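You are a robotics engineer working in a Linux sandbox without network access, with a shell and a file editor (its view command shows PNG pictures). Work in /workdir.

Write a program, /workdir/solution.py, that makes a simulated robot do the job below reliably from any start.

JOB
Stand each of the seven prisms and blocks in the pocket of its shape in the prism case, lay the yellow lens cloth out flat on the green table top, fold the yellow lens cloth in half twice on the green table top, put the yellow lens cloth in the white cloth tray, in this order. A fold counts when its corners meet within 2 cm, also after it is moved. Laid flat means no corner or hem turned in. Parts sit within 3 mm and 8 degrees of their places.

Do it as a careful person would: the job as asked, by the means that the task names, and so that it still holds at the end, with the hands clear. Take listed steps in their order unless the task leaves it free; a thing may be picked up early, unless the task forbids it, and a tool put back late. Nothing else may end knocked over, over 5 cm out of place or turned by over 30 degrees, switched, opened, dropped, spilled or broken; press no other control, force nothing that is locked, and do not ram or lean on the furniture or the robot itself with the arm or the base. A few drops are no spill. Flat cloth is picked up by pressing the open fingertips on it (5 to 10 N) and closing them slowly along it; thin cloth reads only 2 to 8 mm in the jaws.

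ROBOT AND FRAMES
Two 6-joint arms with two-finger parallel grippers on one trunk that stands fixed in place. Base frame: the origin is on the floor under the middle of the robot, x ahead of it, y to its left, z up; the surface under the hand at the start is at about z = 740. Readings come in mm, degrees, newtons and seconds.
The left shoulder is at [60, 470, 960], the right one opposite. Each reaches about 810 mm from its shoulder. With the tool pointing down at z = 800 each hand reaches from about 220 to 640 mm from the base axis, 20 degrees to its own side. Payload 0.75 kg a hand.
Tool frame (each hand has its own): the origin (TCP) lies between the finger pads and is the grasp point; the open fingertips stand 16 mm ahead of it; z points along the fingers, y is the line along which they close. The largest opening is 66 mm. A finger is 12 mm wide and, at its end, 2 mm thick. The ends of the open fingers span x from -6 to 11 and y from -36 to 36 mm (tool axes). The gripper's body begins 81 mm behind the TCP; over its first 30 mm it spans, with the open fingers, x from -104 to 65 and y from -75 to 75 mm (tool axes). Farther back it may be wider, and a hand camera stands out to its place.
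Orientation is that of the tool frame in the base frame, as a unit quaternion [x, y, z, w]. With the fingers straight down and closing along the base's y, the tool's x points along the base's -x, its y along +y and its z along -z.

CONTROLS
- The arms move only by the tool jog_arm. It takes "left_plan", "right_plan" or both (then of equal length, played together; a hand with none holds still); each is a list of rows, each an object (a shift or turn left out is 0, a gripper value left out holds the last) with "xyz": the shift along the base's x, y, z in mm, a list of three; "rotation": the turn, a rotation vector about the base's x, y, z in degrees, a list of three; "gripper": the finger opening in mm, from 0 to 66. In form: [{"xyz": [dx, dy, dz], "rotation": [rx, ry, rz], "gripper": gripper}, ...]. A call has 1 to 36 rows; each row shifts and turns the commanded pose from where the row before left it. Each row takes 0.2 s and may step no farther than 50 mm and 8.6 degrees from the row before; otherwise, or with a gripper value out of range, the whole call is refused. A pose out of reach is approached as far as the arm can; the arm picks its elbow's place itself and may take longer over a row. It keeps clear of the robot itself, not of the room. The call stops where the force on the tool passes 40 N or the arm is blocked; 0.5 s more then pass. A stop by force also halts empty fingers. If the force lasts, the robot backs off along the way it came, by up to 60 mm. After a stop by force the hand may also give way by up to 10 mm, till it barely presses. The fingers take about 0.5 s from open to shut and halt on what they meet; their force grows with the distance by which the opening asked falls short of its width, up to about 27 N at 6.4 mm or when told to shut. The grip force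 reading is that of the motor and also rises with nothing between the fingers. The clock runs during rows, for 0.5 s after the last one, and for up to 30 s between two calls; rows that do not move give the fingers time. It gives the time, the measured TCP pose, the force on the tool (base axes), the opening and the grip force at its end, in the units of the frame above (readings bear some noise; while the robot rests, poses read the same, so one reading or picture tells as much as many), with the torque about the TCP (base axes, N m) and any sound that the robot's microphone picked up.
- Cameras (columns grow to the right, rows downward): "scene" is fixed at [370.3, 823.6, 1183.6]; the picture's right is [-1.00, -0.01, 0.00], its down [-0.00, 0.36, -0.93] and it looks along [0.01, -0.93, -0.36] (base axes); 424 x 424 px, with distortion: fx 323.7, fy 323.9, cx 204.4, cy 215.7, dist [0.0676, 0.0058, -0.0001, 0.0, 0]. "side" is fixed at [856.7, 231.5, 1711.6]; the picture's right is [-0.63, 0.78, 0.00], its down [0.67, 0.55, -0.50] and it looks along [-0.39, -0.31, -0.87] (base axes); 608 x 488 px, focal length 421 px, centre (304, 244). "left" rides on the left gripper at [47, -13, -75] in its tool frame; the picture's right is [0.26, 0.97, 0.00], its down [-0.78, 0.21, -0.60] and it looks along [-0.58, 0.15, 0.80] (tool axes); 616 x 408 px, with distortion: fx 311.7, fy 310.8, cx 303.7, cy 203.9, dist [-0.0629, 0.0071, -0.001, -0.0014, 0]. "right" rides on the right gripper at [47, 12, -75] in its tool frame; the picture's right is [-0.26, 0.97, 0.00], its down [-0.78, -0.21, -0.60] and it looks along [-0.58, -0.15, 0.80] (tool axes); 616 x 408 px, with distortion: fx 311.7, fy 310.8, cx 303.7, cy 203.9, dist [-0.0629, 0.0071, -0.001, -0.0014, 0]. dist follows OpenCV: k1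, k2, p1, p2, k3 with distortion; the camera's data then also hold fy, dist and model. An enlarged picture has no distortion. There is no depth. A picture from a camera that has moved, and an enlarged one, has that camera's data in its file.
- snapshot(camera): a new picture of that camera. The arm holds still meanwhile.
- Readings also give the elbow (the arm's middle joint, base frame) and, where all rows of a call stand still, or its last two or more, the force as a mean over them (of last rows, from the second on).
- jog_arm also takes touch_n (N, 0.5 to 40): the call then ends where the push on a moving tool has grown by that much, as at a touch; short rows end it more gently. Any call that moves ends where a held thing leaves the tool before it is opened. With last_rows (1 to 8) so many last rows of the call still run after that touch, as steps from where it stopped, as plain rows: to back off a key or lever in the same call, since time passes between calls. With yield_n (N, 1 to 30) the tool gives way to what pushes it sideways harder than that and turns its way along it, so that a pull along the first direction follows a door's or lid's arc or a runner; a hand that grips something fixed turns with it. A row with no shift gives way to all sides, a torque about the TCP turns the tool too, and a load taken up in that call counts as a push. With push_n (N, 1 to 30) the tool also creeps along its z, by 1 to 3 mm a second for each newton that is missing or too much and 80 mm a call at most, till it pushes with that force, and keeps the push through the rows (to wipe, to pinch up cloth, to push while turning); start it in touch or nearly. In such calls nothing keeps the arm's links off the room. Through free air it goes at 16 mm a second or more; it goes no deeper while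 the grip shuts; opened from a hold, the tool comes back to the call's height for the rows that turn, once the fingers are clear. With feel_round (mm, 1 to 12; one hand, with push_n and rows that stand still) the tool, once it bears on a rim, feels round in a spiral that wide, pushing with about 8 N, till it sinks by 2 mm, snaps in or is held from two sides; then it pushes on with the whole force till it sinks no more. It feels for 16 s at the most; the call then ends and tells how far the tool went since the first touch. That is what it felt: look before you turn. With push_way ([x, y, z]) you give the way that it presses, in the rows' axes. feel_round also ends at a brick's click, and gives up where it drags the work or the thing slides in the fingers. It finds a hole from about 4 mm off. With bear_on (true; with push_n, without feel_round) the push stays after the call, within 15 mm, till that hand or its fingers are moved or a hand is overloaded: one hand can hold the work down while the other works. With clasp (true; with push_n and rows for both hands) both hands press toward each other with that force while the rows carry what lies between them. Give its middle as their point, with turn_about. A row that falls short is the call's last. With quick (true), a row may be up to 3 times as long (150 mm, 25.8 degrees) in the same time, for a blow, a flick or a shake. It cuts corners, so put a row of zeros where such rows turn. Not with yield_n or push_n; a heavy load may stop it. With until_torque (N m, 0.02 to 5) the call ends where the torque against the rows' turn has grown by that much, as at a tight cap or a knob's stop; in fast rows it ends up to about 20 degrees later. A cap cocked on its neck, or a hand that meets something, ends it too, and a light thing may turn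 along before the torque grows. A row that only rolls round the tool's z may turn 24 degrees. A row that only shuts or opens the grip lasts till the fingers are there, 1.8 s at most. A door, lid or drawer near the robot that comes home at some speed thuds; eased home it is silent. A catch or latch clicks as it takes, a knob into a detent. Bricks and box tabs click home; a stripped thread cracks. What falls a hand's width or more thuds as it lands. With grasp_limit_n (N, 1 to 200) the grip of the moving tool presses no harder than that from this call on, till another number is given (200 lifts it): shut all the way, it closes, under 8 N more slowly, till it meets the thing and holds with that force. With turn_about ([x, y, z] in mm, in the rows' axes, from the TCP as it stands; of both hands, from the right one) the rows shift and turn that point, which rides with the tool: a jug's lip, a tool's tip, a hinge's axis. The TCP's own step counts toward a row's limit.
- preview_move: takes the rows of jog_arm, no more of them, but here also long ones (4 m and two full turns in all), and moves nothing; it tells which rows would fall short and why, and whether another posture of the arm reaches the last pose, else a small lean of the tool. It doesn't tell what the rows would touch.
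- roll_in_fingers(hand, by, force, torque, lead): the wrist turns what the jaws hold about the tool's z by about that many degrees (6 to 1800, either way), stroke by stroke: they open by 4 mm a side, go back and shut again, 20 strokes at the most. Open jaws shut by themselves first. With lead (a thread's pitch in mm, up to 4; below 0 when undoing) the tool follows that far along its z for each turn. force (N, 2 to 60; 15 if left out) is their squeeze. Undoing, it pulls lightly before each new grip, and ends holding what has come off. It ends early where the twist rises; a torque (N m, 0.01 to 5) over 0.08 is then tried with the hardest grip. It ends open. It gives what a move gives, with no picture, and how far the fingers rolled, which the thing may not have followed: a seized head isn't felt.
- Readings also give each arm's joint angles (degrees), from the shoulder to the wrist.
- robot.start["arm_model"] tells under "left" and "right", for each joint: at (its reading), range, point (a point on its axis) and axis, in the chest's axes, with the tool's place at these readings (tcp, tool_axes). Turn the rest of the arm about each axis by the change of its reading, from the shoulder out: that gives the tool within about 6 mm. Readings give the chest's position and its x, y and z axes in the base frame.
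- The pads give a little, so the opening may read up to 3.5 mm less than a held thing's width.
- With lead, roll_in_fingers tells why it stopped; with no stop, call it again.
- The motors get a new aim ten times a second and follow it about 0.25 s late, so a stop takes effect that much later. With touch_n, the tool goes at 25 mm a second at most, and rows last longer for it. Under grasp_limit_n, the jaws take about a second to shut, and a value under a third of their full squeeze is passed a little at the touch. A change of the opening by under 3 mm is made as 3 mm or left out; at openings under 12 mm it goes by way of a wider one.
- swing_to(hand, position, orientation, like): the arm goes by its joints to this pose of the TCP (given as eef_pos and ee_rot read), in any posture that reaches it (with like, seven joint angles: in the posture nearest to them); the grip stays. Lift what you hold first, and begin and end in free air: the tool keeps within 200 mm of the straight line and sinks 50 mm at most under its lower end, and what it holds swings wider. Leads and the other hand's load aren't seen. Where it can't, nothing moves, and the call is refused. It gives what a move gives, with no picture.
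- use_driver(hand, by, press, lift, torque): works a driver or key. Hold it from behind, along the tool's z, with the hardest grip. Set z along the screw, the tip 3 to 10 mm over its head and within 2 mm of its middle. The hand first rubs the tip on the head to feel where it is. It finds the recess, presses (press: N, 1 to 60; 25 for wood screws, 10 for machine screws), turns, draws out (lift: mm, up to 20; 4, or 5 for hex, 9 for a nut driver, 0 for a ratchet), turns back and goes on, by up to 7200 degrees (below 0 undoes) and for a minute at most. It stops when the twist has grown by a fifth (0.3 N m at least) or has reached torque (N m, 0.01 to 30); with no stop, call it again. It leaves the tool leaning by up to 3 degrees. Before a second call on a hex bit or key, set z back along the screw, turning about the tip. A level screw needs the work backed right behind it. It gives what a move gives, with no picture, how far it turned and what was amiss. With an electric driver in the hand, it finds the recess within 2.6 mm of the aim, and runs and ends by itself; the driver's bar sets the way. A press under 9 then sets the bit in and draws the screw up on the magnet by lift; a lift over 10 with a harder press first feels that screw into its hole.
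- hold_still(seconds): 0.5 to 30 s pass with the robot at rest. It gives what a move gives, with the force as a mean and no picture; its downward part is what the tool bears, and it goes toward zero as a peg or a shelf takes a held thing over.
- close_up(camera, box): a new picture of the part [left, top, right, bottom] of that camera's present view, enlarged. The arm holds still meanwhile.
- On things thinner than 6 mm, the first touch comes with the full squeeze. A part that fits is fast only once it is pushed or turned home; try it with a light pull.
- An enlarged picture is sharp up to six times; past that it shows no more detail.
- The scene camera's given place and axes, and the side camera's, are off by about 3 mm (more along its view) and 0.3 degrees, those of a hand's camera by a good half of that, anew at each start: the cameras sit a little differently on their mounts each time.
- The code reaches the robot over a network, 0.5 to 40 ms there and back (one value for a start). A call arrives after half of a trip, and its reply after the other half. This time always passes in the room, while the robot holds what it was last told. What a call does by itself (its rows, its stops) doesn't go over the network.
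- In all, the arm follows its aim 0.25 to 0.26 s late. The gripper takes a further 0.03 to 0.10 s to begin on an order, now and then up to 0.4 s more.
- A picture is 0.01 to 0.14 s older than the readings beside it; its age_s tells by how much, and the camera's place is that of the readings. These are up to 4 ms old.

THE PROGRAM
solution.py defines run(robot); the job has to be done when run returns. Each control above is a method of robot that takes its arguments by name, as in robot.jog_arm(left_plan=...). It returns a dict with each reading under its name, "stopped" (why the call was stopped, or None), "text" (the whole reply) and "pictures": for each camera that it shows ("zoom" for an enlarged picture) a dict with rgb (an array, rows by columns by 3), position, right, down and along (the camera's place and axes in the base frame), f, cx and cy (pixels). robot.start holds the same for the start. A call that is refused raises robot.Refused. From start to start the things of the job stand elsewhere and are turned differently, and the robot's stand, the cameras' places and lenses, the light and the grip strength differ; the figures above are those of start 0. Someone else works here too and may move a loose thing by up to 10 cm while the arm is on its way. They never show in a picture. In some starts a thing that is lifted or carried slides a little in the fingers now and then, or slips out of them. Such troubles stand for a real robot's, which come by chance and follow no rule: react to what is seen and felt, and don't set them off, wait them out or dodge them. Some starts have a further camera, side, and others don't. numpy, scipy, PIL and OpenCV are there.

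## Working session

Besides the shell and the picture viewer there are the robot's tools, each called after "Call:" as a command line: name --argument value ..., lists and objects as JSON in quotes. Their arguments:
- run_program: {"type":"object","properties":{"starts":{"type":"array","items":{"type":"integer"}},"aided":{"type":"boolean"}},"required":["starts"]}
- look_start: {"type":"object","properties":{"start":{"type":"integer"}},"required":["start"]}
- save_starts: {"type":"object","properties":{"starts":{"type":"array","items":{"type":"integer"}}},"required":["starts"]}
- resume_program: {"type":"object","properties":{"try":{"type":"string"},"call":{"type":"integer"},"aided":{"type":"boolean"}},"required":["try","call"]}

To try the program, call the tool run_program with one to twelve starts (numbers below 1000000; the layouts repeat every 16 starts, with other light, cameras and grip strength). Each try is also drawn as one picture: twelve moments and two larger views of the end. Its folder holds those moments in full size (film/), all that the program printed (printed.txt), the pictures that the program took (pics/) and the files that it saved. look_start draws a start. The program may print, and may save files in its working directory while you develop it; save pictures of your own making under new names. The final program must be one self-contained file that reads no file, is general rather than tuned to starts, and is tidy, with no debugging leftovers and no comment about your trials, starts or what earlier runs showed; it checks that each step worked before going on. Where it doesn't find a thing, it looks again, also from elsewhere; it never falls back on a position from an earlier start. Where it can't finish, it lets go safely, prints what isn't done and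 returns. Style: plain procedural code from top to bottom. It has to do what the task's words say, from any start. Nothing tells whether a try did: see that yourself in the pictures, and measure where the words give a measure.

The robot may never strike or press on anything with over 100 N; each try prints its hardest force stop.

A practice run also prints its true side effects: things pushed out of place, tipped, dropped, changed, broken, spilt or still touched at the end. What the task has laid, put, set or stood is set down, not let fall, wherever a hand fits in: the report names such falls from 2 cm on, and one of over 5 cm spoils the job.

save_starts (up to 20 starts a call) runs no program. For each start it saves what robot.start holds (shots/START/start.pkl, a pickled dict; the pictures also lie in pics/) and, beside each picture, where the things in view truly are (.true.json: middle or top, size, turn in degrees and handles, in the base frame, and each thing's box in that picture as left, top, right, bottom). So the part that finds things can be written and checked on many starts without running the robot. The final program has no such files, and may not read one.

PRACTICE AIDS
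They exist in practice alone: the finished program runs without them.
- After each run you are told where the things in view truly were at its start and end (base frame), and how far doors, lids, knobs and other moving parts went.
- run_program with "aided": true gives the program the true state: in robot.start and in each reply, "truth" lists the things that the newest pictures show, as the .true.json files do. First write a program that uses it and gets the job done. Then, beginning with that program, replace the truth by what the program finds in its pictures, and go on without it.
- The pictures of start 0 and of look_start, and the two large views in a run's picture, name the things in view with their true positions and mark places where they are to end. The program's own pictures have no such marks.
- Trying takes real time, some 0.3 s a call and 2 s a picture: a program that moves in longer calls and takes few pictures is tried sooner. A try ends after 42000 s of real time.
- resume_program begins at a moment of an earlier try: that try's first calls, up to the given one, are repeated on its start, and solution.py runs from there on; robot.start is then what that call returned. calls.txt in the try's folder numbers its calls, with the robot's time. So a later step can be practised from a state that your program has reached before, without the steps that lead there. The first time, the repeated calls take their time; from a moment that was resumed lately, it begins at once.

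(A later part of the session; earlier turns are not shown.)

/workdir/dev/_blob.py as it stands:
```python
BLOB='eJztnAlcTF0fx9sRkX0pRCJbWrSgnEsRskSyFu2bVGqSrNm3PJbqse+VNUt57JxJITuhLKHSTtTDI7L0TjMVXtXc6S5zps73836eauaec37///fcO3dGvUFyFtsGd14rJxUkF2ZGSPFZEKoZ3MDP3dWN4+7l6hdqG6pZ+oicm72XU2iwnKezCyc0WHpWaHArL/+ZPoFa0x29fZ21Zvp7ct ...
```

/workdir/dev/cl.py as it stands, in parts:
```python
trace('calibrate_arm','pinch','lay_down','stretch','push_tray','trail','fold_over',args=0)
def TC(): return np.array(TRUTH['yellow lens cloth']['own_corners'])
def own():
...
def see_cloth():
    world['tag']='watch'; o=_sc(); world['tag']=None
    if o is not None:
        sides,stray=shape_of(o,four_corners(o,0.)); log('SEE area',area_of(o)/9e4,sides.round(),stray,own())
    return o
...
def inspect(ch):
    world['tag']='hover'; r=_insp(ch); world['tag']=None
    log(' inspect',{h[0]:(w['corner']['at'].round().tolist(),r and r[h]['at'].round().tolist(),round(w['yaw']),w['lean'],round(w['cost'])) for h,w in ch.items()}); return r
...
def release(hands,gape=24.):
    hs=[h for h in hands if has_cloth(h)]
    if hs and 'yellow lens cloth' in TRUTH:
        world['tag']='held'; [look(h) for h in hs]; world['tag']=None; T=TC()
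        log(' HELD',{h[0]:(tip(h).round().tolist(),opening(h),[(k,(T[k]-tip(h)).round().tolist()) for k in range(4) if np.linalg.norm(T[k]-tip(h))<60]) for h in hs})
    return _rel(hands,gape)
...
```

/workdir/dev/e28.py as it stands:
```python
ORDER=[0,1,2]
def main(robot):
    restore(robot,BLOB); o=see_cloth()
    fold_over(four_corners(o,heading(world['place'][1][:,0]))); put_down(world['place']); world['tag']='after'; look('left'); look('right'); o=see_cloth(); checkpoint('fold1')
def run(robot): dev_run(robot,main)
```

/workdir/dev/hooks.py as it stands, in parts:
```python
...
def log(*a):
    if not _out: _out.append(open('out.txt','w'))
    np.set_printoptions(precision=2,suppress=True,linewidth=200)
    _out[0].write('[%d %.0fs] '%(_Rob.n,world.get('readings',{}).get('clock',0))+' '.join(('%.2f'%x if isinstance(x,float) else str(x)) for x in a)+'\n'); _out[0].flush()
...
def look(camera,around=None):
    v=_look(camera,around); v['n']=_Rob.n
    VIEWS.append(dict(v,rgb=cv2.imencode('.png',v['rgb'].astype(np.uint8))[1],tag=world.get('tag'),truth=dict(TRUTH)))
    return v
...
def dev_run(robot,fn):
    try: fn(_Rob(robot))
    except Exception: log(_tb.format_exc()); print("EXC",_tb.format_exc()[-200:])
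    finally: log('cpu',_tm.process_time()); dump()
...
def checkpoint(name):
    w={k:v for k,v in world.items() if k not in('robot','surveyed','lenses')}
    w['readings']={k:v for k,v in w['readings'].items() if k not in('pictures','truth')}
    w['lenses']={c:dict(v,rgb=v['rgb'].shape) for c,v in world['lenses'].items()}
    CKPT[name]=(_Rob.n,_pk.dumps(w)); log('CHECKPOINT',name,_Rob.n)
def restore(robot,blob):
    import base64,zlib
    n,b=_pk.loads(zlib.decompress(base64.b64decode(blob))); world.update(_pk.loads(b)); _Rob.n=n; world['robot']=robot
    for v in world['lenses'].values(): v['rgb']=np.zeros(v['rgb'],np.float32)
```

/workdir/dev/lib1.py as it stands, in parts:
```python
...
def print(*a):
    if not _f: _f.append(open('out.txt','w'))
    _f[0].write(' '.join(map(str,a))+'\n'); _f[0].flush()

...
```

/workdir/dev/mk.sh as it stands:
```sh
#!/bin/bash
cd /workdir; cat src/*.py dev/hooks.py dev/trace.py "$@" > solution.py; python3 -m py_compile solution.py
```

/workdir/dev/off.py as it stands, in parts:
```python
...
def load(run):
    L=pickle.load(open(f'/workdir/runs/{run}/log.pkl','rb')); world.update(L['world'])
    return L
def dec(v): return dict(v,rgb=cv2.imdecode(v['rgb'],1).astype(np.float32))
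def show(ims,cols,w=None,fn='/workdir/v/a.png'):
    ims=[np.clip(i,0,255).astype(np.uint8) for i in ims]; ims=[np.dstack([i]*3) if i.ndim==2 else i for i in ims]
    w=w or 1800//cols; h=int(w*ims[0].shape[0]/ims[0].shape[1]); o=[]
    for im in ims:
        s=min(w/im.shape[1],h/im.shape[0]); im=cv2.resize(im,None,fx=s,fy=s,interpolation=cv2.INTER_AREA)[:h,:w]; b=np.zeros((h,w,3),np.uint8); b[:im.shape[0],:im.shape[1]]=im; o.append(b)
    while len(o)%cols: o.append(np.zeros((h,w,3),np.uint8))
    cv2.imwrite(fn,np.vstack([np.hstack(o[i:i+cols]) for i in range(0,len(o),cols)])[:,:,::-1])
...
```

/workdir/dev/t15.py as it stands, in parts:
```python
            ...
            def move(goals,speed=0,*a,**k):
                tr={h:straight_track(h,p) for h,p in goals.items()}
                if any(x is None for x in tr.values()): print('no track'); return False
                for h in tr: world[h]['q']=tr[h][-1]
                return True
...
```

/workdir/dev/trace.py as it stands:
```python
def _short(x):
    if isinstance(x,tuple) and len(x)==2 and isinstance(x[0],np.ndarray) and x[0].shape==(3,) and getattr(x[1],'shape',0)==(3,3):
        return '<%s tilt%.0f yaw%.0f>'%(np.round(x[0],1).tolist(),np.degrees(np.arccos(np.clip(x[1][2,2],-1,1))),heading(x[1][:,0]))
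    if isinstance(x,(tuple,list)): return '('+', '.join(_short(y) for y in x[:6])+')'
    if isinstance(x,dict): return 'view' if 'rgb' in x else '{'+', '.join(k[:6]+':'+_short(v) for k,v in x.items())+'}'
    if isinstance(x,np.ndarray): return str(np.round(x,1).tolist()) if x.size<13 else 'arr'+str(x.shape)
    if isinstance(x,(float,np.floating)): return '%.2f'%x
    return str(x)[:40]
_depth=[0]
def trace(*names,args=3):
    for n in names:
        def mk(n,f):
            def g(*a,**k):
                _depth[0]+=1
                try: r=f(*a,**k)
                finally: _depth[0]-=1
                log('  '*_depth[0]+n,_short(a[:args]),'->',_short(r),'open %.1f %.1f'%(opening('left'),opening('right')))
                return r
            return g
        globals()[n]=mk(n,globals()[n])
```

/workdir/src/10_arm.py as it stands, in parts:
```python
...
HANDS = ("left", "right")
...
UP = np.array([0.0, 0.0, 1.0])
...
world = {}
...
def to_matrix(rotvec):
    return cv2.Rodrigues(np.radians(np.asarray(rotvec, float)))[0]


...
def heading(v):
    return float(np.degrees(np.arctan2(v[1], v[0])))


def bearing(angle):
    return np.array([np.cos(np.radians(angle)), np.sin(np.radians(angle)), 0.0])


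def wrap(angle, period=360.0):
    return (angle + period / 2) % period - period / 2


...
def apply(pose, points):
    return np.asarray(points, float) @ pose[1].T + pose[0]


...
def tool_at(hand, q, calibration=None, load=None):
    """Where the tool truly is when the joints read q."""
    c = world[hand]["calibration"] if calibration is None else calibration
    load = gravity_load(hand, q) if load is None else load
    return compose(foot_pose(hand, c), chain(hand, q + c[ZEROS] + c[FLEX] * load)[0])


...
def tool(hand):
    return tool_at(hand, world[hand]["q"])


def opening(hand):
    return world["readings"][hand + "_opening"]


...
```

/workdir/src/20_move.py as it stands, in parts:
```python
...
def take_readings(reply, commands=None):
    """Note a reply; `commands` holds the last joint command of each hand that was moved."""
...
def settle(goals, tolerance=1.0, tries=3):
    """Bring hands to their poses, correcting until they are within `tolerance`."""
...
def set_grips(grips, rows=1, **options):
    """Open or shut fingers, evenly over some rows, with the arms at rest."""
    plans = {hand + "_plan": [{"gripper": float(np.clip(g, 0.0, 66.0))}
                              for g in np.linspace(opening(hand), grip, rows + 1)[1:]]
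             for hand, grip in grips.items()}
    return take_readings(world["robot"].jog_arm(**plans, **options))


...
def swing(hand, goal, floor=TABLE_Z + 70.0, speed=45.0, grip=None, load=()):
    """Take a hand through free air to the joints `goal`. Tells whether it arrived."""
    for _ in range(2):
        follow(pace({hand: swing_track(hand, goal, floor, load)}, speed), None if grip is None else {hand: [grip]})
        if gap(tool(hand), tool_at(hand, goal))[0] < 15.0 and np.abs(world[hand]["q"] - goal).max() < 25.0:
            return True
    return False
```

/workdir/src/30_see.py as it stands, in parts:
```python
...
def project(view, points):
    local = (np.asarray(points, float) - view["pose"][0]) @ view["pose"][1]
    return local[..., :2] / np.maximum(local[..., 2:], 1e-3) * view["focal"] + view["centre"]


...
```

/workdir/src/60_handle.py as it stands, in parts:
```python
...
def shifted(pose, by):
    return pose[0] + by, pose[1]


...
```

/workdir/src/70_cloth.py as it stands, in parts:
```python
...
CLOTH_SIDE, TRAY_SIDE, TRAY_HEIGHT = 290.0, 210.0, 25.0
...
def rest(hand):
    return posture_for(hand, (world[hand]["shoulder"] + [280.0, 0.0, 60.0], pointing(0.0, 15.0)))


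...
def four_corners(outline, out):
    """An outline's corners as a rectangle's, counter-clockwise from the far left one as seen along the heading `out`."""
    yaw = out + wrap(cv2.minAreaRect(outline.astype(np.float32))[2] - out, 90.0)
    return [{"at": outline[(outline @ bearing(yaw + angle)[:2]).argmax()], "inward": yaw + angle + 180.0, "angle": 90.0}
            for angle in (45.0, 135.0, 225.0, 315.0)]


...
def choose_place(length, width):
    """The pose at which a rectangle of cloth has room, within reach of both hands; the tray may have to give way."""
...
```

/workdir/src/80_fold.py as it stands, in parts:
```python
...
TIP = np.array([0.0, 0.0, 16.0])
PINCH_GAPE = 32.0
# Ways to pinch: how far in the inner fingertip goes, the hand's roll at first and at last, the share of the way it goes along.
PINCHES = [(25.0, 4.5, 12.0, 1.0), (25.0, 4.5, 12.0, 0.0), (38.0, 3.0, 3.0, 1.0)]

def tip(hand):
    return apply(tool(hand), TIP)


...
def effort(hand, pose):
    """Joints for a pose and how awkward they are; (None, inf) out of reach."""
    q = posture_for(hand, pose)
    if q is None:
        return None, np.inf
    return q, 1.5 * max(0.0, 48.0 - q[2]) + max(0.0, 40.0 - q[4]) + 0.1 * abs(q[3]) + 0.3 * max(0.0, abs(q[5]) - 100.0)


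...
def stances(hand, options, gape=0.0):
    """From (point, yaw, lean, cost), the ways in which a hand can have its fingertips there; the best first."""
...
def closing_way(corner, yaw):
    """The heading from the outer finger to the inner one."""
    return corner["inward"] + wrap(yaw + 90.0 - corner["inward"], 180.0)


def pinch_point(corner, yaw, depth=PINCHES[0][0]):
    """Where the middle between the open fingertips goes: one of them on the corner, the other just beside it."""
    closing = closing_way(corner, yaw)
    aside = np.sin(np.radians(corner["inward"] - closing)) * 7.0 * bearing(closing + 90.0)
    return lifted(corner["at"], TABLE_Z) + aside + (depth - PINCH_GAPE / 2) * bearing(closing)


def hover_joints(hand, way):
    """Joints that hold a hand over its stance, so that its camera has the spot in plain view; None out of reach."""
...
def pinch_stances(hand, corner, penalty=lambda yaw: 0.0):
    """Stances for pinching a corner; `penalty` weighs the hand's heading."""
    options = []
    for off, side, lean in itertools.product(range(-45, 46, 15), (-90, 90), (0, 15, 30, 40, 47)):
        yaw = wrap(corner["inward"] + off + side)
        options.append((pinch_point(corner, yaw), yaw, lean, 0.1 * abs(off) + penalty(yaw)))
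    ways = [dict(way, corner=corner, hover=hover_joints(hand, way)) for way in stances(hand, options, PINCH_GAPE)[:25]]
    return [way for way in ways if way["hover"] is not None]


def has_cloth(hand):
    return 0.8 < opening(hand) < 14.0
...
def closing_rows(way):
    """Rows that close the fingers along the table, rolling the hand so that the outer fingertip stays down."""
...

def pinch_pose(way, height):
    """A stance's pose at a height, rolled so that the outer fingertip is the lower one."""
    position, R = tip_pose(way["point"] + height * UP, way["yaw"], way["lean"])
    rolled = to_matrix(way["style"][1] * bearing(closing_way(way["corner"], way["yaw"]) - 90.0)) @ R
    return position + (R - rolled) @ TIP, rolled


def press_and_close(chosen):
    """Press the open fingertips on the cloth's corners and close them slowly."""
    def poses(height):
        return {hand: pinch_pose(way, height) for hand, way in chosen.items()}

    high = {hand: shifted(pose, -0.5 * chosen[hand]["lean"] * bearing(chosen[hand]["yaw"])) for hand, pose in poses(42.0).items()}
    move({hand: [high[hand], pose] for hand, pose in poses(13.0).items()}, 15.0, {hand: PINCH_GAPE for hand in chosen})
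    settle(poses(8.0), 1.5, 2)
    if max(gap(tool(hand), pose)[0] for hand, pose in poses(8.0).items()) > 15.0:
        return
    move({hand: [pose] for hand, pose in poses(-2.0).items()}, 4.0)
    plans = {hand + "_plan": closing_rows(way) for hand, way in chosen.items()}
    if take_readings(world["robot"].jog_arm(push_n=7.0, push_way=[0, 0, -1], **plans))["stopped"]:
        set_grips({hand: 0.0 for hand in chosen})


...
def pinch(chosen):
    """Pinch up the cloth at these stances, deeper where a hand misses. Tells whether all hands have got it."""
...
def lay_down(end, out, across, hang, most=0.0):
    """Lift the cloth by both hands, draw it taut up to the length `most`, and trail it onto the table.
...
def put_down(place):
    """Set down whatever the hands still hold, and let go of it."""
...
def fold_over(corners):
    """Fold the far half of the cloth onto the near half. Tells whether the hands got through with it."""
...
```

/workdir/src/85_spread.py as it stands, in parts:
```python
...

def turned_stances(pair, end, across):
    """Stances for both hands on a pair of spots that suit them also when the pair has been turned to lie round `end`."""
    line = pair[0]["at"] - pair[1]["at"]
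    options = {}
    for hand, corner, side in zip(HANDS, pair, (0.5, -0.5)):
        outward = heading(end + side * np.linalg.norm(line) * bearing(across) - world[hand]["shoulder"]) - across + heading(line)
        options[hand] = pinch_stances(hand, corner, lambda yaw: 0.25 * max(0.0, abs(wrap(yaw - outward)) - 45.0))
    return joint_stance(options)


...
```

```bash
cd /workdir && python3 - <<'E'
s=open('src/80_fold.py').read()
s=s.replace('''PINCHES = [(25.0, 4.5, 12.0, 1.0), (25.0, 4.5, 12.0, 0.0), (38.0, 3.0, 3.0, 1.0)]''','''PINCHES = [(25.0, 4.5, 10.0, 1.0), (25.0, 4.5, 10.0, 0.0), (39.0, 0.0, 0.0, 0.0), (39.0, 0.0, 0.0, 1.0)]''')
s=s.replace('''    return q, 1.5 * max(0.0, 48.0 - q[2]) + max(0.0, 40.0 - q[4]) + 0.1 * abs(q[3]) + 0.3 * max(0.0, abs(q[5]) - 100.0)
''','''    beyond = np.array([q[1] - 60.0, 48.0 - q[2], abs(q[3]), 40.0 - q[4], abs(q[5]) - 100.0]).clip(0)
    return q, beyond @ [2.0, 1.5, 0.1, 1.0, 0.3]
''')
s=s.replace('''    ways = [dict(way, corner=corner, hover=hover_joints(hand, way)) for way in stances(hand, options, PINCH_GAPE)[:25]]
    return [way for way in ways if way["hover"] is not None]
''','''    ways = [dict(way, corner=corner, hover=hover_joints(hand, way)) for way in stances(hand, options, PINCH_GAPE)[:25]]
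    for way in ways:
        way["cost"] = (way["cost"] + effort(hand, pinch_pose(way, -6.0, PINCHES[0][2]))[1] - effort(hand, pinch_pose(way, 0.0, 0.0))[1])
    return sorted((way for way in ways if way["hover"] is not None and way["cost"] < np.inf), key=lambda way: way["cost"])
''')
s=s.replace('''def pinch_pose(way, height):''','''def pinch_pose(way, height, roll):''').replace('''to_matrix(way["style"][1] * bearing''','''to_matrix(roll * bearing''')
s=s.replace('''pinch_pose(way, height) for hand''','''pinch_pose(way, height, way["style"][1]) for hand''')
s=s.replace('''    if take_readings(world["robot"].jog_arm(push_n=7.0, push_way=[0, 0, -1], **plans))["stopped"]:
        set_grips({hand: 0.0 for hand in chosen})
''','''    reply = take_readings(world["robot"].jog_arm(push_n=7.0, push_way=[0, 0, -1], **plans))
    if reply["stopped"] or any(opening(hand) > 2.5 and reply[hand + "_gripper_force"] < 12.0 for hand in chosen):
        log("EARLY", opening("left"), opening("right"), reply["left_gripper_force"], reply["right_gripper_force"], "reach" in reply["text"])
        set_grips({hand: 0.0 for hand in chosen}, 4)
''')
open('src/80_fold.py','w').write(s)
E
grep -n "PINCHES\[0\]" src/*.py; dev/mk.sh dev/_blob.py dev/cl.py dev/e28.py
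```

```text
src/80_fold.py:77:def pinch_point(corner, yaw, depth=PINCHES[0][0]):
src/80_fold.py:102:        way["cost"] = (way["cost"] + effort(hand, pinch_pose(way, -6.0, PINCHES[0][2]))[1] - effort(hand, pinch_pose(way, 0.0, 0.0))[1])
```

Call:
resume_program --try "027_start1" --call 154 --aided true

```text
start 1: the program ran to its end; ended at 333 s after 28 calls; force stops 0; side effects: none; picture: runs/030_start1/film.png
truly, at the start (base frame, mm): prism case middle [589.0, 359.0, 749.0], turned -54.0 degrees; triangular prism middle [312.0, 317.0, 761.0], turned -65.0 degrees; half round block middle [307.0, 475.0, 761.0], turned -98.0 degrees; right angle prism middle [387.0, 527.0, 761.0], turned 12.0 degrees; oblong block middle [303.0, 395.0, 761.0], turned -10.0 degrees; round rod lens middle [398.0, 250.0, 755.0], turned 97.0 degrees; splitter cube middle [365.0, 428.0, 761.0], turned -70.0 degrees; trapezoid prism middle [383.0, 337.0, 761.0], turned 130.0 degrees; yellow lens cloth middle [562.0, -253.0, 755.0], its own corners [[566.0, -176.0, 741.0], [595.0, -231.0, 742.0], [619.0, -382.0, 741.0], [512.0, -257.0, 745.0]], 23% lying open; green table top top [635.0, 350.0, 740.0], turned -90.0 degrees; white cloth tray inside top [383.0, -244.0, 743.0], turned -106.0 degrees; white cloth tray middle [383.0, -244.0, 752.0], turned -106.0 degrees; black pad middle [335.0, 400.0, 743.0], turned -90.0 degrees
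truly, at the end (base frame, mm): prism case middle [589.0, 359.0, 749.0], turned -54.0 degrees; triangular prism middle [312.0, 317.0, 761.0], turned -65.0 degrees; half round block middle [307.0, 475.0, 761.0], turned -98.0 degrees; right angle prism middle [387.0, 527.0, 761.0], turned 12.0 degrees; oblong block middle [303.0, 395.0, 761.0], turned -10.0 degrees; round rod lens middle [398.0, 250.0, 755.0], turned 97.0 degrees; splitter cube middle [365.0, 428.0, 761.0], turned -70.0 degrees; trapezoid prism middle [383.0, 337.0, 761.0], turned 130.0 degrees; yellow lens cloth middle [340.0, 77.0, 742.0], its own corners [[287.0, 227.0, 752.0], [260.0, -48.0, 741.0], [262.0, -54.0, 757.0], [294.0, 225.0, 755.0]], 50% lying open; green table top top [635.0, 350.0, 740.0], turned -90.0 degrees; white cloth tray inside top [383.0, -244.0, 743.0], turned -106.0 degrees; white cloth tray middle [383.0, -244.0, 752.0], turned -106.0 degrees; black pad middle [335.0, 400.0, 743.0], turned -90.0 degrees
```

```bash
cd /workdir && cat runs/030_start1/out.txt | cut -c1-260; python3 - <<'E'
exec(open('/workdir/dev/off.py').read())
L=load('030_start1'); ims=[dec(v)['rgb'].astype(np.uint8) for v in L['views'][-6:]]
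show(ims,2,560)
E
```

```text
[157 298s] SEE area 0.91 [285. 279. 269. 281.] 11.12 ([[299, 226, 754], [257, -46, 741], [529, -103, 745], [583, 180, 741]], 0.97, 754.0)
[160 303s]  inspect {'l': ([305.0, 221.0], [305.0, 228.0], 80, 15, 25), 'r': ([265.0, -55.0], [265.0, -55.0], 80, 0, 19)}
[163 309s]  inspect {'l': ([586.0, 168.0], [586.0, 171.0], -70, 30, 26), 'r': ([530.0, -107.0], [528.0, -105.0], 80, 30, 12)}
[168 317s] PINCH l style 0 off -15 lean 30 ang 90 k3 d9 z0 new open 2.00
[168 317s] PINCH r style 0 off 45 lean 30 ang 90 k2 d2 z4 new open 2.00
[168 317s]   pinch () -> True open 2.0 2.0
[175 327s]  HELD {'l': ([324.0, 213.0, 749.0], 1.8, [(0, [-35.0, 15.0, 4.0]), (3, [-7.0, 9.0, 4.0])]), 'r': ([285.0, -50.0, 748.0], 2.0, [(1, [-26.0, 3.0, -7.0]), (2, [-4.0, -2.0, 3.0])])}
[177 331s] fold_over () -> True open 23.7 24.4
[182 333s] SEE area 0.46 [139. 280. 125. 294.] 9.17 ([[287, 227, 752], [260, -48, 741], [262, -54, 757], [294, 225, 755]], 0.5, 757.0)
[182 333s] CHECKPOINT fold1 182
[182 333s] cpu 2.20
```

View /workdir/v/a.png

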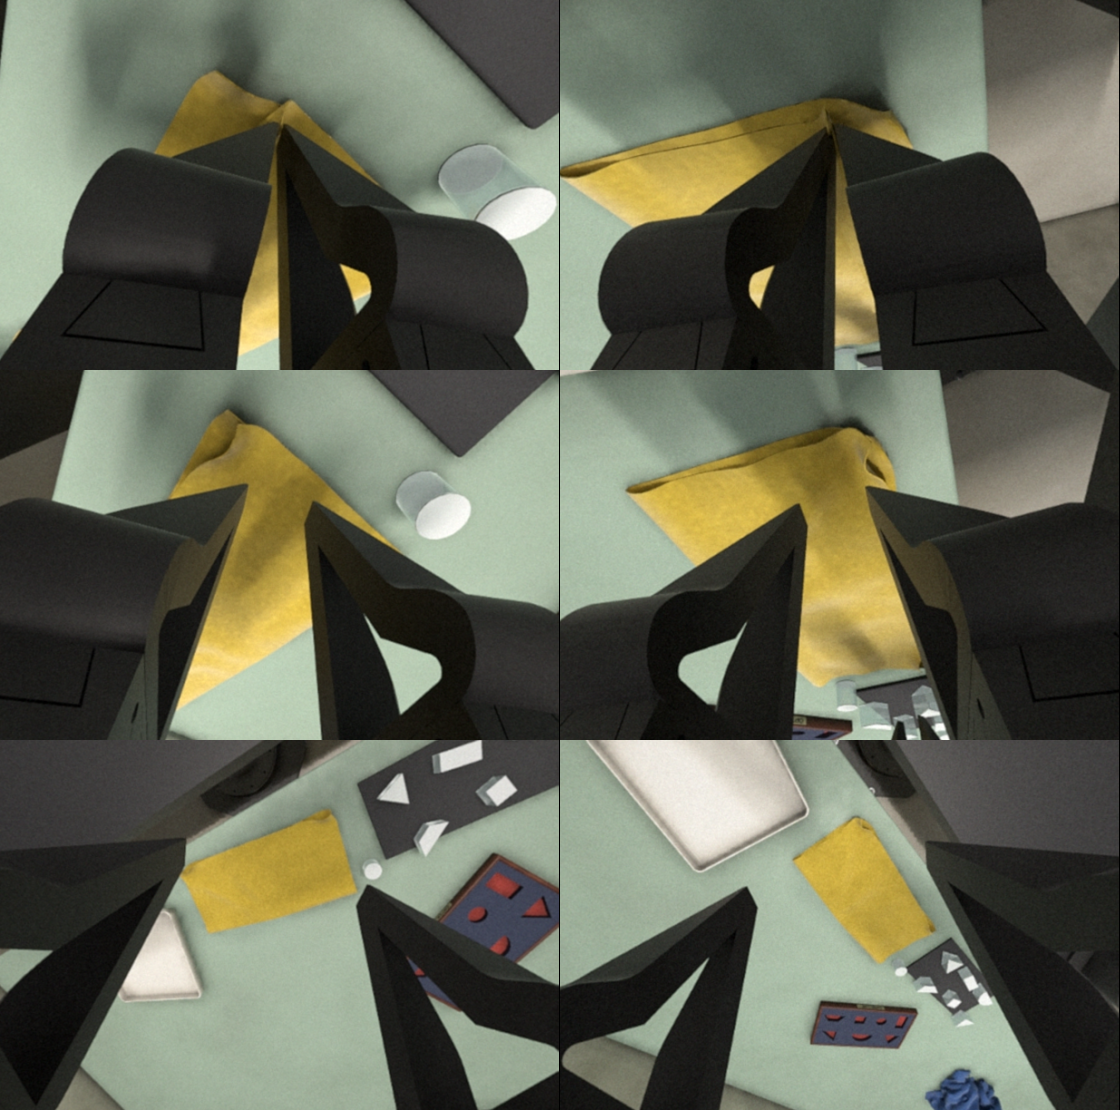

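```bash
cd /workdir && cat dev/blob.py dev/off.py && python3 dev/blob.py 030_start1 fold1 && python3 - <<'E'
s=open('src/85_spread.py').read()
s=s.replace('''def turned_stances(pair, end, across):''','''def turned_stances(pair, end, across, squareness=0.0):''')
s=s.replace('''lambda yaw: 0.25 * max(0.0, abs(wrap(yaw - outward)) - 45.0))''','''lambda yaw: 0.25 * max(0.0, abs(wrap(yaw - outward)) - 45.0)
                                      + squareness * abs(wrap(yaw - heading(line), 180.0)))''')
s+='''

def turn_strip(corners, place):
    """Lift the cloth by the ends of its fold, and lay it lengthwise on a place. Tells whether that went well."""
    pair, hang = (corners[0], corners[3]), CLOTH_SIDE / 2
    far = 1.0 if place[0][1] > 0.0 else -1.0
    for side in (far, -far):
        out, across = side * place[1][:, 1], heading(side * place[1][:, 0])
        end = place[0] - (hang / 2 - 18.0) * out
        chosen = turned_stances(pair, end, across, 0.6)
        if chosen:
            return pinch(chosen) and lay_down(end, out, across, hang, 300.0) is not None
    return False
'''
open('src/85_spread.py','w').write(s)
E
cat > dev/e30.py <<'E'
ORDER=[0,1,2]
def main(robot):
    restore(robot,BLOB); o=see_cloth()
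    place=choose_place(290,150); log('place',_short(place))
    log('turn',turn_strip(four_corners(o,heading(world['place'][1][:,0])),place)); put_down(place); world['cloth']=place[0]
    o=see_cloth(); checkpoint('turned')
    fold_over(four_corners(o,heading(place[1][:,0]))); put_down(place); world['tag']='after'; look('left'); look('right'); o=see_cloth(); checkpoint('fold2')
def run(robot): dev_run(robot,main)
E
dev/mk.sh dev/_blob.py dev/cl.py dev/e30.py
```

```text
import sys,pickle,zlib,base64
c=pickle.load(open(f'/workdir/runs/{sys.argv[1]}/log.pkl','rb'))['ckpt'][sys.argv[2]]
open('/workdir/dev/_blob.py','w').write('BLOB=%r\n'%base64.b64encode(zlib.compress(pickle.dumps(c))).decode()); print('call',c[0])
import glob,pickle,sys,time,json
exec(''.join(open(f).read() for f in sorted(glob.glob('/workdir/src/*.py'))))
np.set_printoptions(precision=2,suppress=True,linewidth=200)
class Fake:
    def __init__(s,n): s.start=pickle.load(open(f'/workdir/shots/{n%16}/start.pkl','rb'))
def truth0(n): return {t['name']:t for t in json.load(open(f'/workdir/shots/{n%16}/pics/000_side.true.json'))['things']}
def load(run):
    L=pickle.load(open(f'/workdir/runs/{run}/log.pkl','rb')); world.update(L['world'])
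    return L
def dec(v): return dict(v,rgb=cv2.imdecode(v['rgb'],1).astype(np.float32))
def show(ims,cols,w=None,fn='/workdir/v/a.png'):
    ims=[np.clip(i,0,255).astype(np.uint8) for i in ims]; ims=[np.dstack([i]*3) if i.ndim==2 else i for i in ims]
    w=w or 1800//cols; h=int(w*ims[0].shape[0]/ims[0].shape[1]); o=[]
    for im in ims:
        s=min(w/im.shape[1],h/im.shape[0]); im=cv2.resize(im,None,fx=s,fy=s,interpolation=cv2.INTER_AREA)[:h,:w]; b=np.zeros((h,w,3),np.uint8); b[:im.shape[0],:im.shape[1]]=im; o.append(b)
    while len(o)%cols: o.append(np.zeros((h,w,3),np.uint8))
    cv2.imwrite(fn,np.vstack([np.hstack(o[i:i+cols]) for i in range(0,len(o),cols)])[:,:,::-1])
def draw_prism(im,view,name,pose,col=(255,0,0)):
    fr=wire_frame(name,1.5); w=edges_in_sight(fr,apply(inverse(pose),view['pose'][0]))
    for p in project(view,apply(pose,fr[0][w>0])): cv2.circle(im,(int(p[0]*8),int(p[1]*8)),6,col,-1,cv2.LINE_AA,3)
    return im
def u8(v): return np.ascontiguousarray(np.clip(v['rgb'],0,255).astype(np.uint8))
call 182
```

Call:
resume_program --try "030_start1" --call 182 --aided true

```text
start 1: the program ran to its end; ended at 428 s after 51 calls; force stops 0; side effects: none; picture: runs/031_start1/film.png
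truly, at the start (base frame, mm): prism case middle [589.0, 359.0, 749.0], turned -54.0 degrees; triangular prism middle [312.0, 317.0, 761.0], turned -65.0 degrees; half round block middle [307.0, 475.0, 761.0], turned -98.0 degrees; right angle prism middle [387.0, 527.0, 761.0], turned 12.0 degrees; oblong block middle [303.0, 395.0, 761.0], turned -10.0 degrees; round rod lens middle [398.0, 250.0, 755.0], turned 97.0 degrees; splitter cube middle [365.0, 428.0, 761.0], turned -70.0 degrees; trapezoid prism middle [383.0, 337.0, 761.0], turned 130.0 degrees; yellow lens cloth middle [562.0, -253.0, 755.0], its own corners [[566.0, -176.0, 741.0], [595.0, -231.0, 742.0], [619.0, -382.0, 741.0], [512.0, -257.0, 745.0]], 23% lying open; green table top top [635.0, 350.0, 740.0], turned -90.0 degrees; white cloth tray inside top [383.0, -244.0, 743.0], turned -106.0 degrees; white cloth tray middle [383.0, -244.0, 752.0], turned -106.0 degrees; black pad middle [335.0, 400.0, 743.0], turned -90.0 degrees
truly, at the end (base frame, mm): prism case middle [589.0, 359.0, 749.0], turned -54.0 degrees; triangular prism middle [312.0, 317.0, 761.0], turned -65.0 degrees; half round block middle [307.0, 475.0, 761.0], turned -98.0 degrees; right angle prism middle [387.0, 527.0, 761.0], turned 12.0 degrees; oblong block middle [303.0, 395.0, 761.0], turned -10.0 degrees; round rod lens middle [398.0, 250.0, 755.0], turned 97.0 degrees; splitter cube middle [365.0, 428.0, 761.0], turned -70.0 degrees; trapezoid prism middle [383.0, 337.0, 761.0], turned 130.0 degrees; yellow lens cloth middle [491.0, -3.0, 749.0], its own corners [[519.0, 14.0, 741.0], [356.0, 9.0, 744.0], [419.0, 31.0, 742.0], [599.0, 37.0, 741.0]], 39% lying open; green table top top [635.0, 350.0, 740.0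], turned -90.0 degrees; white cloth tray inside top [383.0, -244.0, 743.0], turned -106.0 degrees; white cloth tray middle [383.0, -244.0, 752.0], turned -106.0 degrees
```

```bash
cd /workdir && cat runs/031_start1/out.txt | cut -c1-260; python3 - <<'E'
exec(open('/workdir/dev/off.py').read())
L=load('031_start1'); print([(v['n'],v['tag'],v['camera']) for v in L['views']]); ims=[dec(v)['rgb'].astype(np.uint8) for v in L['views'][2:14]]
show(ims,4,400)
E
```

```text
[185 335s] SEE area 0.46 [137. 283. 127. 296.] 9.84 ([[287, 227, 752], [260, -48, 741], [262, -54, 757], [294, 225, 755]], 0.5, 757.0)
[185 335s] place <[395.0, 15.0, 740.0] tilt0 yaw0>
[188 340s]  inspect {'l': ([432.0, 212.0], [433.0, 213.0], 83, 15, 16), 'r': ([392.0, -81.0], [392.0, -82.0], 83, 15, 12)}
[193 348s] PINCH l style 0 off -45 lean 15 ang 90 k3 d139 z14 used open 2.00
[193 348s] PINCH r style 0 off 45 lean 15 ang 90 k2 d132 z16 used open 3.00
[193 348s] pinch () -> True open 2.0 3.0
[198 358s]   stretch () -> 288.60 open 1.8 1.8
[199 364s] lay_down () -> 288.60 open 1.8 1.8
[199 364s] turn True
[201 364s]  HELD {'l': ([541.0, -43.0, 753.0], 1.8, []), 'r': ([251.0, -39.0, 749.0], 1.8, [])}
[206 375s] SEE area 0.47 [290. 130. 292. 140.] 11.52 ([[536, 93, 751], [254, 78, 741], [249, 70, 749], [534, 81, 749]], 0.5, 754.0)
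[206 375s] CHECKPOINT turned 206
[209 379s]  inspect {'l': ([252.0, 68.0], [252.0, 66.0], -133, 40, 53), 'r': ([253.0, -61.0], [252.0, -39.0], 137, 15, 42)}
[212 382s]  inspect {'l': ([542.0, 87.0], [537.0, 82.0], -73, 30, 19), 'r': ([544.0, -53.0], [544.0, -50.0], 77, 40, 27)}
[217 391s] EARLY 4.40 2.00 3.50 10.40 False
[218 391s] STOPPED jog_arm stopped in row 2 (left hand): the held thing left the tool; the commanded pose is now the measured one
[218 393s] PINCH l style 0 off -30 lean 30 ang 90 k3 d3 z8 used open 2.00
[218 393s] PINCH r style 0 off 30 lean 40 ang 90 k3 d131 z8 used open 2.00
[218 393s]   pinch () -> True open 2.0 2.0
[219 395s] NO PLAN ([463.5, 62.2, 810.0], [412.6, 59.1, 855.0], [387.1, 57.6, 855.0], [336.3, 54.5, 810.0], [293.0, 52.0, 768.0])
[219 395s] fold_over () -> False open 1.6 2.0
[220 395s]  HELD {'l': ([514.0, 61.0, 779.0], 1.6, [(0, [18.0, 22.0, -28.0]), (3, [30.0, 14.0, -38.0])])}
[225 416s] trail () -> True open 66.0 2.0
[226 416s]  HELD {'r': ([624.0, -73.0, 750.0], 2.0, [])}
[233 428s] SEE area 0.36 [210. 124. 274.  96.] 47.46 ([[519, 14, 741], [356, 9, 744], [419, 31, 742], [599, 37, 741]], 0.39, 771.0)
[233 428s] CHECKPOINT fold2 233
[233 428s] cpu 4.27
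[(184, 'watch', 'left'), (185, 'watch', 'right'), (187, 'hover', 'left'), (188, 'hover', 'right'), (200, 'held', 'left'), (201, 'held', 'right'), (205, 'watch', 'left'), (206, 'watch', 'right'), (208, 'hover', 'left'), (209, 'hover', 'right'), (211, 'hover', 'left'), (212, 'hover', 'right'), (220, 'held', 'left'), (226, 'held', 'right'), (229, 'after', 'left'), (230, 'after', 'right'), (232, 'watch', 'left'), (233, 'watch', 'right')]
```

View /workdir/v/a.png

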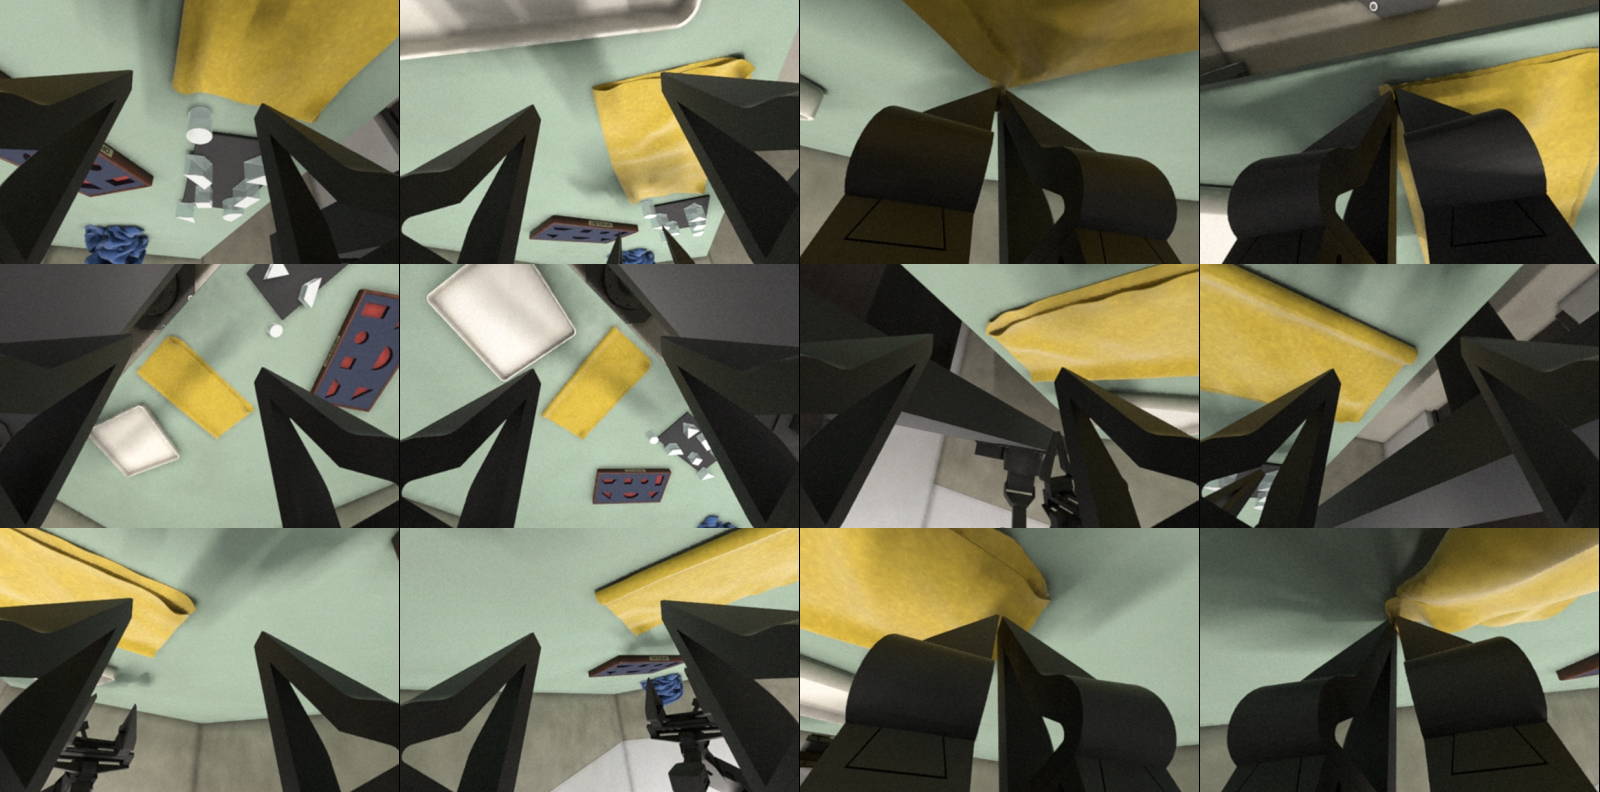

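```bash
cd /workdir && python3 dev/blob.py 031_start1 turned && cat > dev/e31.py <<'E'
# pinch study: one hand at a time, pictures at touchdown / shut / lifted
def trial(hand,corner,gape,depth,first,last,along,push=7.,yaw=None,lean=None):
    global PINCH_GAPE
    PINCH_GAPE=gape; other=HANDS[hand=='left']; swing(other,rest(other))
    out=world['out']
    ways=pinch_stances(hand,corner,lambda y:0.6*abs(wrap(y+90-out,180)))
    way=ways[0]; c=inspect({hand:way})[hand]; style=(depth,first,last,along)
    way.update(corner=c,style=style,point=pinch_point(c,way['yaw'],depth)); world[hand]['stance']=way
    P=lambda h:{hand:pinch_pose(way,h,first)}
    move({hand:[shifted(P(42.)[hand],-0.5*way['lean']*bearing(way['yaw'])),P(13.)[hand]]},15.,{hand:gape}); settle(P(8.),1.5,2)
    t0=tip(hand)-apply(P(0.)[hand],TIP); move({hand:[P(-2.)[hand]]},4.); t1=tip(hand)-apply(P(0.)[hand],TIP)
    rows=closing_rows(way)
    world['tag']='study'; look(hand); T0=TC()
    r=take_readings(world['robot'].jog_arm(push_n=push,push_way=[0,0,-1],**{hand+'_plan':rows})); t2=tip(hand)-apply(P(0.)[hand],TIP); o1=opening(hand)
    F=np.array([bearing(closing_way(c,way['yaw'])),bearing(way['yaw']),UP]); roll=np.degrees(np.arcsin(tool(hand)[1][2,1]))
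    hold=take_readings(world['robot'].jog_arm(**{hand+'_plan':[{'gripper':0.}]*3})); o2=opening(hand); look(hand)
    move({hand:[shifted(tool(hand),35*UP)]},10.); look(hand); T=TC(); t=tip(hand)
    log('TRIAL',hand[0],(gape,)+style,'yaw %d lean %d'%(way['yaw'],way['lean']),'drift(close,yaw,z)',(F@t0).round(),(F@t1).round(),(F@t2).round(),'roll %.1f'%roll,'open',o1,o2,opening(hand),'reach' in r['text'],r['stopped'],
        [(k,(F@(T0[k]-way['point'])).round().tolist(),(F@(T[k]-t)).round().tolist()) for k in range(4) if np.linalg.norm(T[k]-t)<80])
    move({hand:[shifted(tool(hand),-27*UP)]},10.); release([hand]); look(hand); world['tag']=None
def main(robot):
    restore(robot,BLOB); world['out']=0.
    for k,st in TRIALS:
        C=four_corners(see_cloth(),0.); trial('left' if k<2 else 'right',C[k],*st)
def run(robot): dev_run(robot,main)
E
echo "TRIALS=[(0,(32,39,0,0,0)),(1,(32,39,0,0,0)),(3,(32,39,0,0,0)),(0,(45,52,0,0,0)),(1,(32,25,6,12,0))]" > dev/_t.py; dev/mk.sh dev/_blob.py dev/cl.py dev/_t.py dev/e31.py
```

```text
call 206
```

Call:
resume_program --try "031_start1" --call 206 --aided true

```text
start 1: the program ran to its end; ended at 518 s after 102 calls; force stops 0; side effects: none; picture: runs/032_start1/film.png
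truly, at the start (base frame, mm): prism case middle [589.0, 359.0, 749.0], turned -54.0 degrees; triangular prism middle [312.0, 317.0, 761.0], turned -65.0 degrees; half round block middle [307.0, 475.0, 761.0], turned -98.0 degrees; right angle prism middle [387.0, 527.0, 761.0], turned 12.0 degrees; oblong block middle [303.0, 395.0, 761.0], turned -10.0 degrees; round rod lens middle [398.0, 250.0, 755.0], turned 97.0 degrees; splitter cube middle [365.0, 428.0, 761.0], turned -70.0 degrees; trapezoid prism middle [383.0, 337.0, 761.0], turned 130.0 degrees; yellow lens cloth middle [562.0, -253.0, 755.0], its own corners [[566.0, -176.0, 741.0], [595.0, -231.0, 742.0], [619.0, -382.0, 741.0], [512.0, -257.0, 745.0]], 23% lying open; green table top top [635.0, 350.0, 740.0], turned -90.0 degrees; white cloth tray inside top [383.0, -244.0, 743.0], turned -106.0 degrees; white cloth tray middle [383.0, -244.0, 752.0], turned -106.0 degrees; black pad middle [335.0, 400.0, 743.0], turned -90.0 degrees
truly, at the end (base frame, mm): prism case middle [589.0, 359.0, 749.0], turned -54.0 degrees; triangular prism middle [312.0, 317.0, 761.0], turned -65.0 degrees; half round block middle [307.0, 475.0, 761.0], turned -98.0 degrees; right angle prism middle [387.0, 527.0, 761.0], turned 12.0 degrees; oblong block middle [303.0, 395.0, 761.0], turned -10.0 degrees; round rod lens middle [398.0, 250.0, 755.0], turned 97.0 degrees; splitter cube middle [365.0, 428.0, 761.0], turned -70.0 degrees; trapezoid prism middle [383.0, 337.0, 761.0], turned 130.0 degrees; yellow lens cloth middle [430.0, 33.0, 742.0], its own corners [[569.0, 103.0, 749.0], [292.0, 103.0, 742.0], [293.0, 96.0, 753.0], [558.0, 101.0, 742.0]], 49% lying open; green table top top [635.0, 350.0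, 740.0], turned -90.0 degrees; white cloth tray inside top [383.0, -244.0, 743.0], turned -106.0 degrees; black pad middle [335.0, 400.0, 743.0], turned -90.0 degrees; white cloth tray middle [383.0, -244.0, 752.0], turned -106.0 degrees
```

```bash
cd /workdir; grep -E "TRIAL|STOP|Error" runs/032_start1/out.txt | cut -c1-330; cat > dev/st.py <<'E'
# st.py run [cols width]: crops round the fingertips of the 'study' views
exec(open('/workdir/dev/off.py').read())
cols,w=(int(sys.argv[2]),int(sys.argv[3])) if len(sys.argv)>2 else (4,300)
L=load(sys.argv[1]); ims=[]
for v in L['views']:
    if v['tag']=='study':
        d=dec(v); c=project(d,apply(tool_at(v['camera'],v['q']),TIP)); s=130
        M=np.array([[w/2/s,0,w/2-c[0]*w/2/s],[0,w/2/s,w*.45-c[1]*w/2/s]]); im=cv2.warpAffine(d['rgb'],M,(w,int(w*.8)),flags=cv2.INTER_CUBIC); im=np.ascontiguousarray((im*150/np.percentile(im,80)).clip(0,255).astype(np.uint8))
        for k,p in enumerate(v['truth']['yellow lens cloth']['own_corners']):
            u=M@np.r_[project(d,np.array(p,float)),1]
            if np.abs(u).max()<2000: cv2.circle(im,(int(u[0]),int(u[1])),2,(255,0,0),-1); cv2.putText(im,str(k),(int(u[0])+3,int(u[1])),0,.5,(255,0,0),1)
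        ims.append(im)
show(ims,cols,w)
E
python3 dev/st.py 032_start1
```

```text
[222 394s] TRIAL l (32, 39, 0, 0, 0) yaw -73 lean 30 drift(close,yaw,z) [-1.  0.  8.] [-2.  2.  4.] [-3.  7.  4.] roll 0.5 open 1.70 1.70 1.70 False None [(0, [-27.0, -14.0, 1.0], [-39.0, -19.0, -20.0]), (3, [-19.0, -3.0, 1.0], [-6.0, 5.0, 13.0])]
[243 426s] TRIAL l (32, 39, 0, 0, 0) yaw -90 lean 0 drift(close,yaw,z) [0. 2. 7.] [0. 1. 1.] [4. 1. 1.] roll 0.3 open 0.00 0.00 0.00 False None [(1, [-23.0, -12.0, 0.0], [-39.0, -14.0, -34.0]), (2, [-27.0, 1.0, 1.0], [-33.0, -0.0, -24.0])]
[262 456s] TRIAL r (32, 39, 0, 0, 0) yaw 75 lean 40 drift(close,yaw,z) [-1.  1.  8.] [-3.  4.  5.] [-8.  8.  6.] roll -1.1 open 0.00 0.00 0.00 False None []
[282 484s] TRIAL l (45, 52, 0, 0, 0) yaw -73 lean 40 drift(close,yaw,z) [-0.  1.  8.] [-3.  2.  5.] [-8.  6.  4.] roll 0.8 open 1.70 1.70 1.70 False None [(0, [-38.0, -12.0, 0.0], [-48.0, -22.0, -24.0]), (3, [-25.0, -10.0, 1.0], [-24.0, -9.0, -11.0])]
[299 504s] STOPPED jog_arm stopped in row 7 (left hand): the held thing left the tool; the commanded pose is now the measured one
[303 513s] TRIAL l (32, 25, 6, 12, 0) yaw -89 lean 0 drift(close,yaw,z) [1. 1. 8.] [2. 1. 1.] [-1.  3.  0.] roll 11.0 open 9.40 2.30 2.10 False stopped in row 7 (left hand): the held thing left the tool; the commanded pose is now the measured one [(1, [-14.0, -13.0, 1.0], [-20.0, -18.0, -41.0]), (2, [-13.0, -2.0, 7.0], [-4.0, -5
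```

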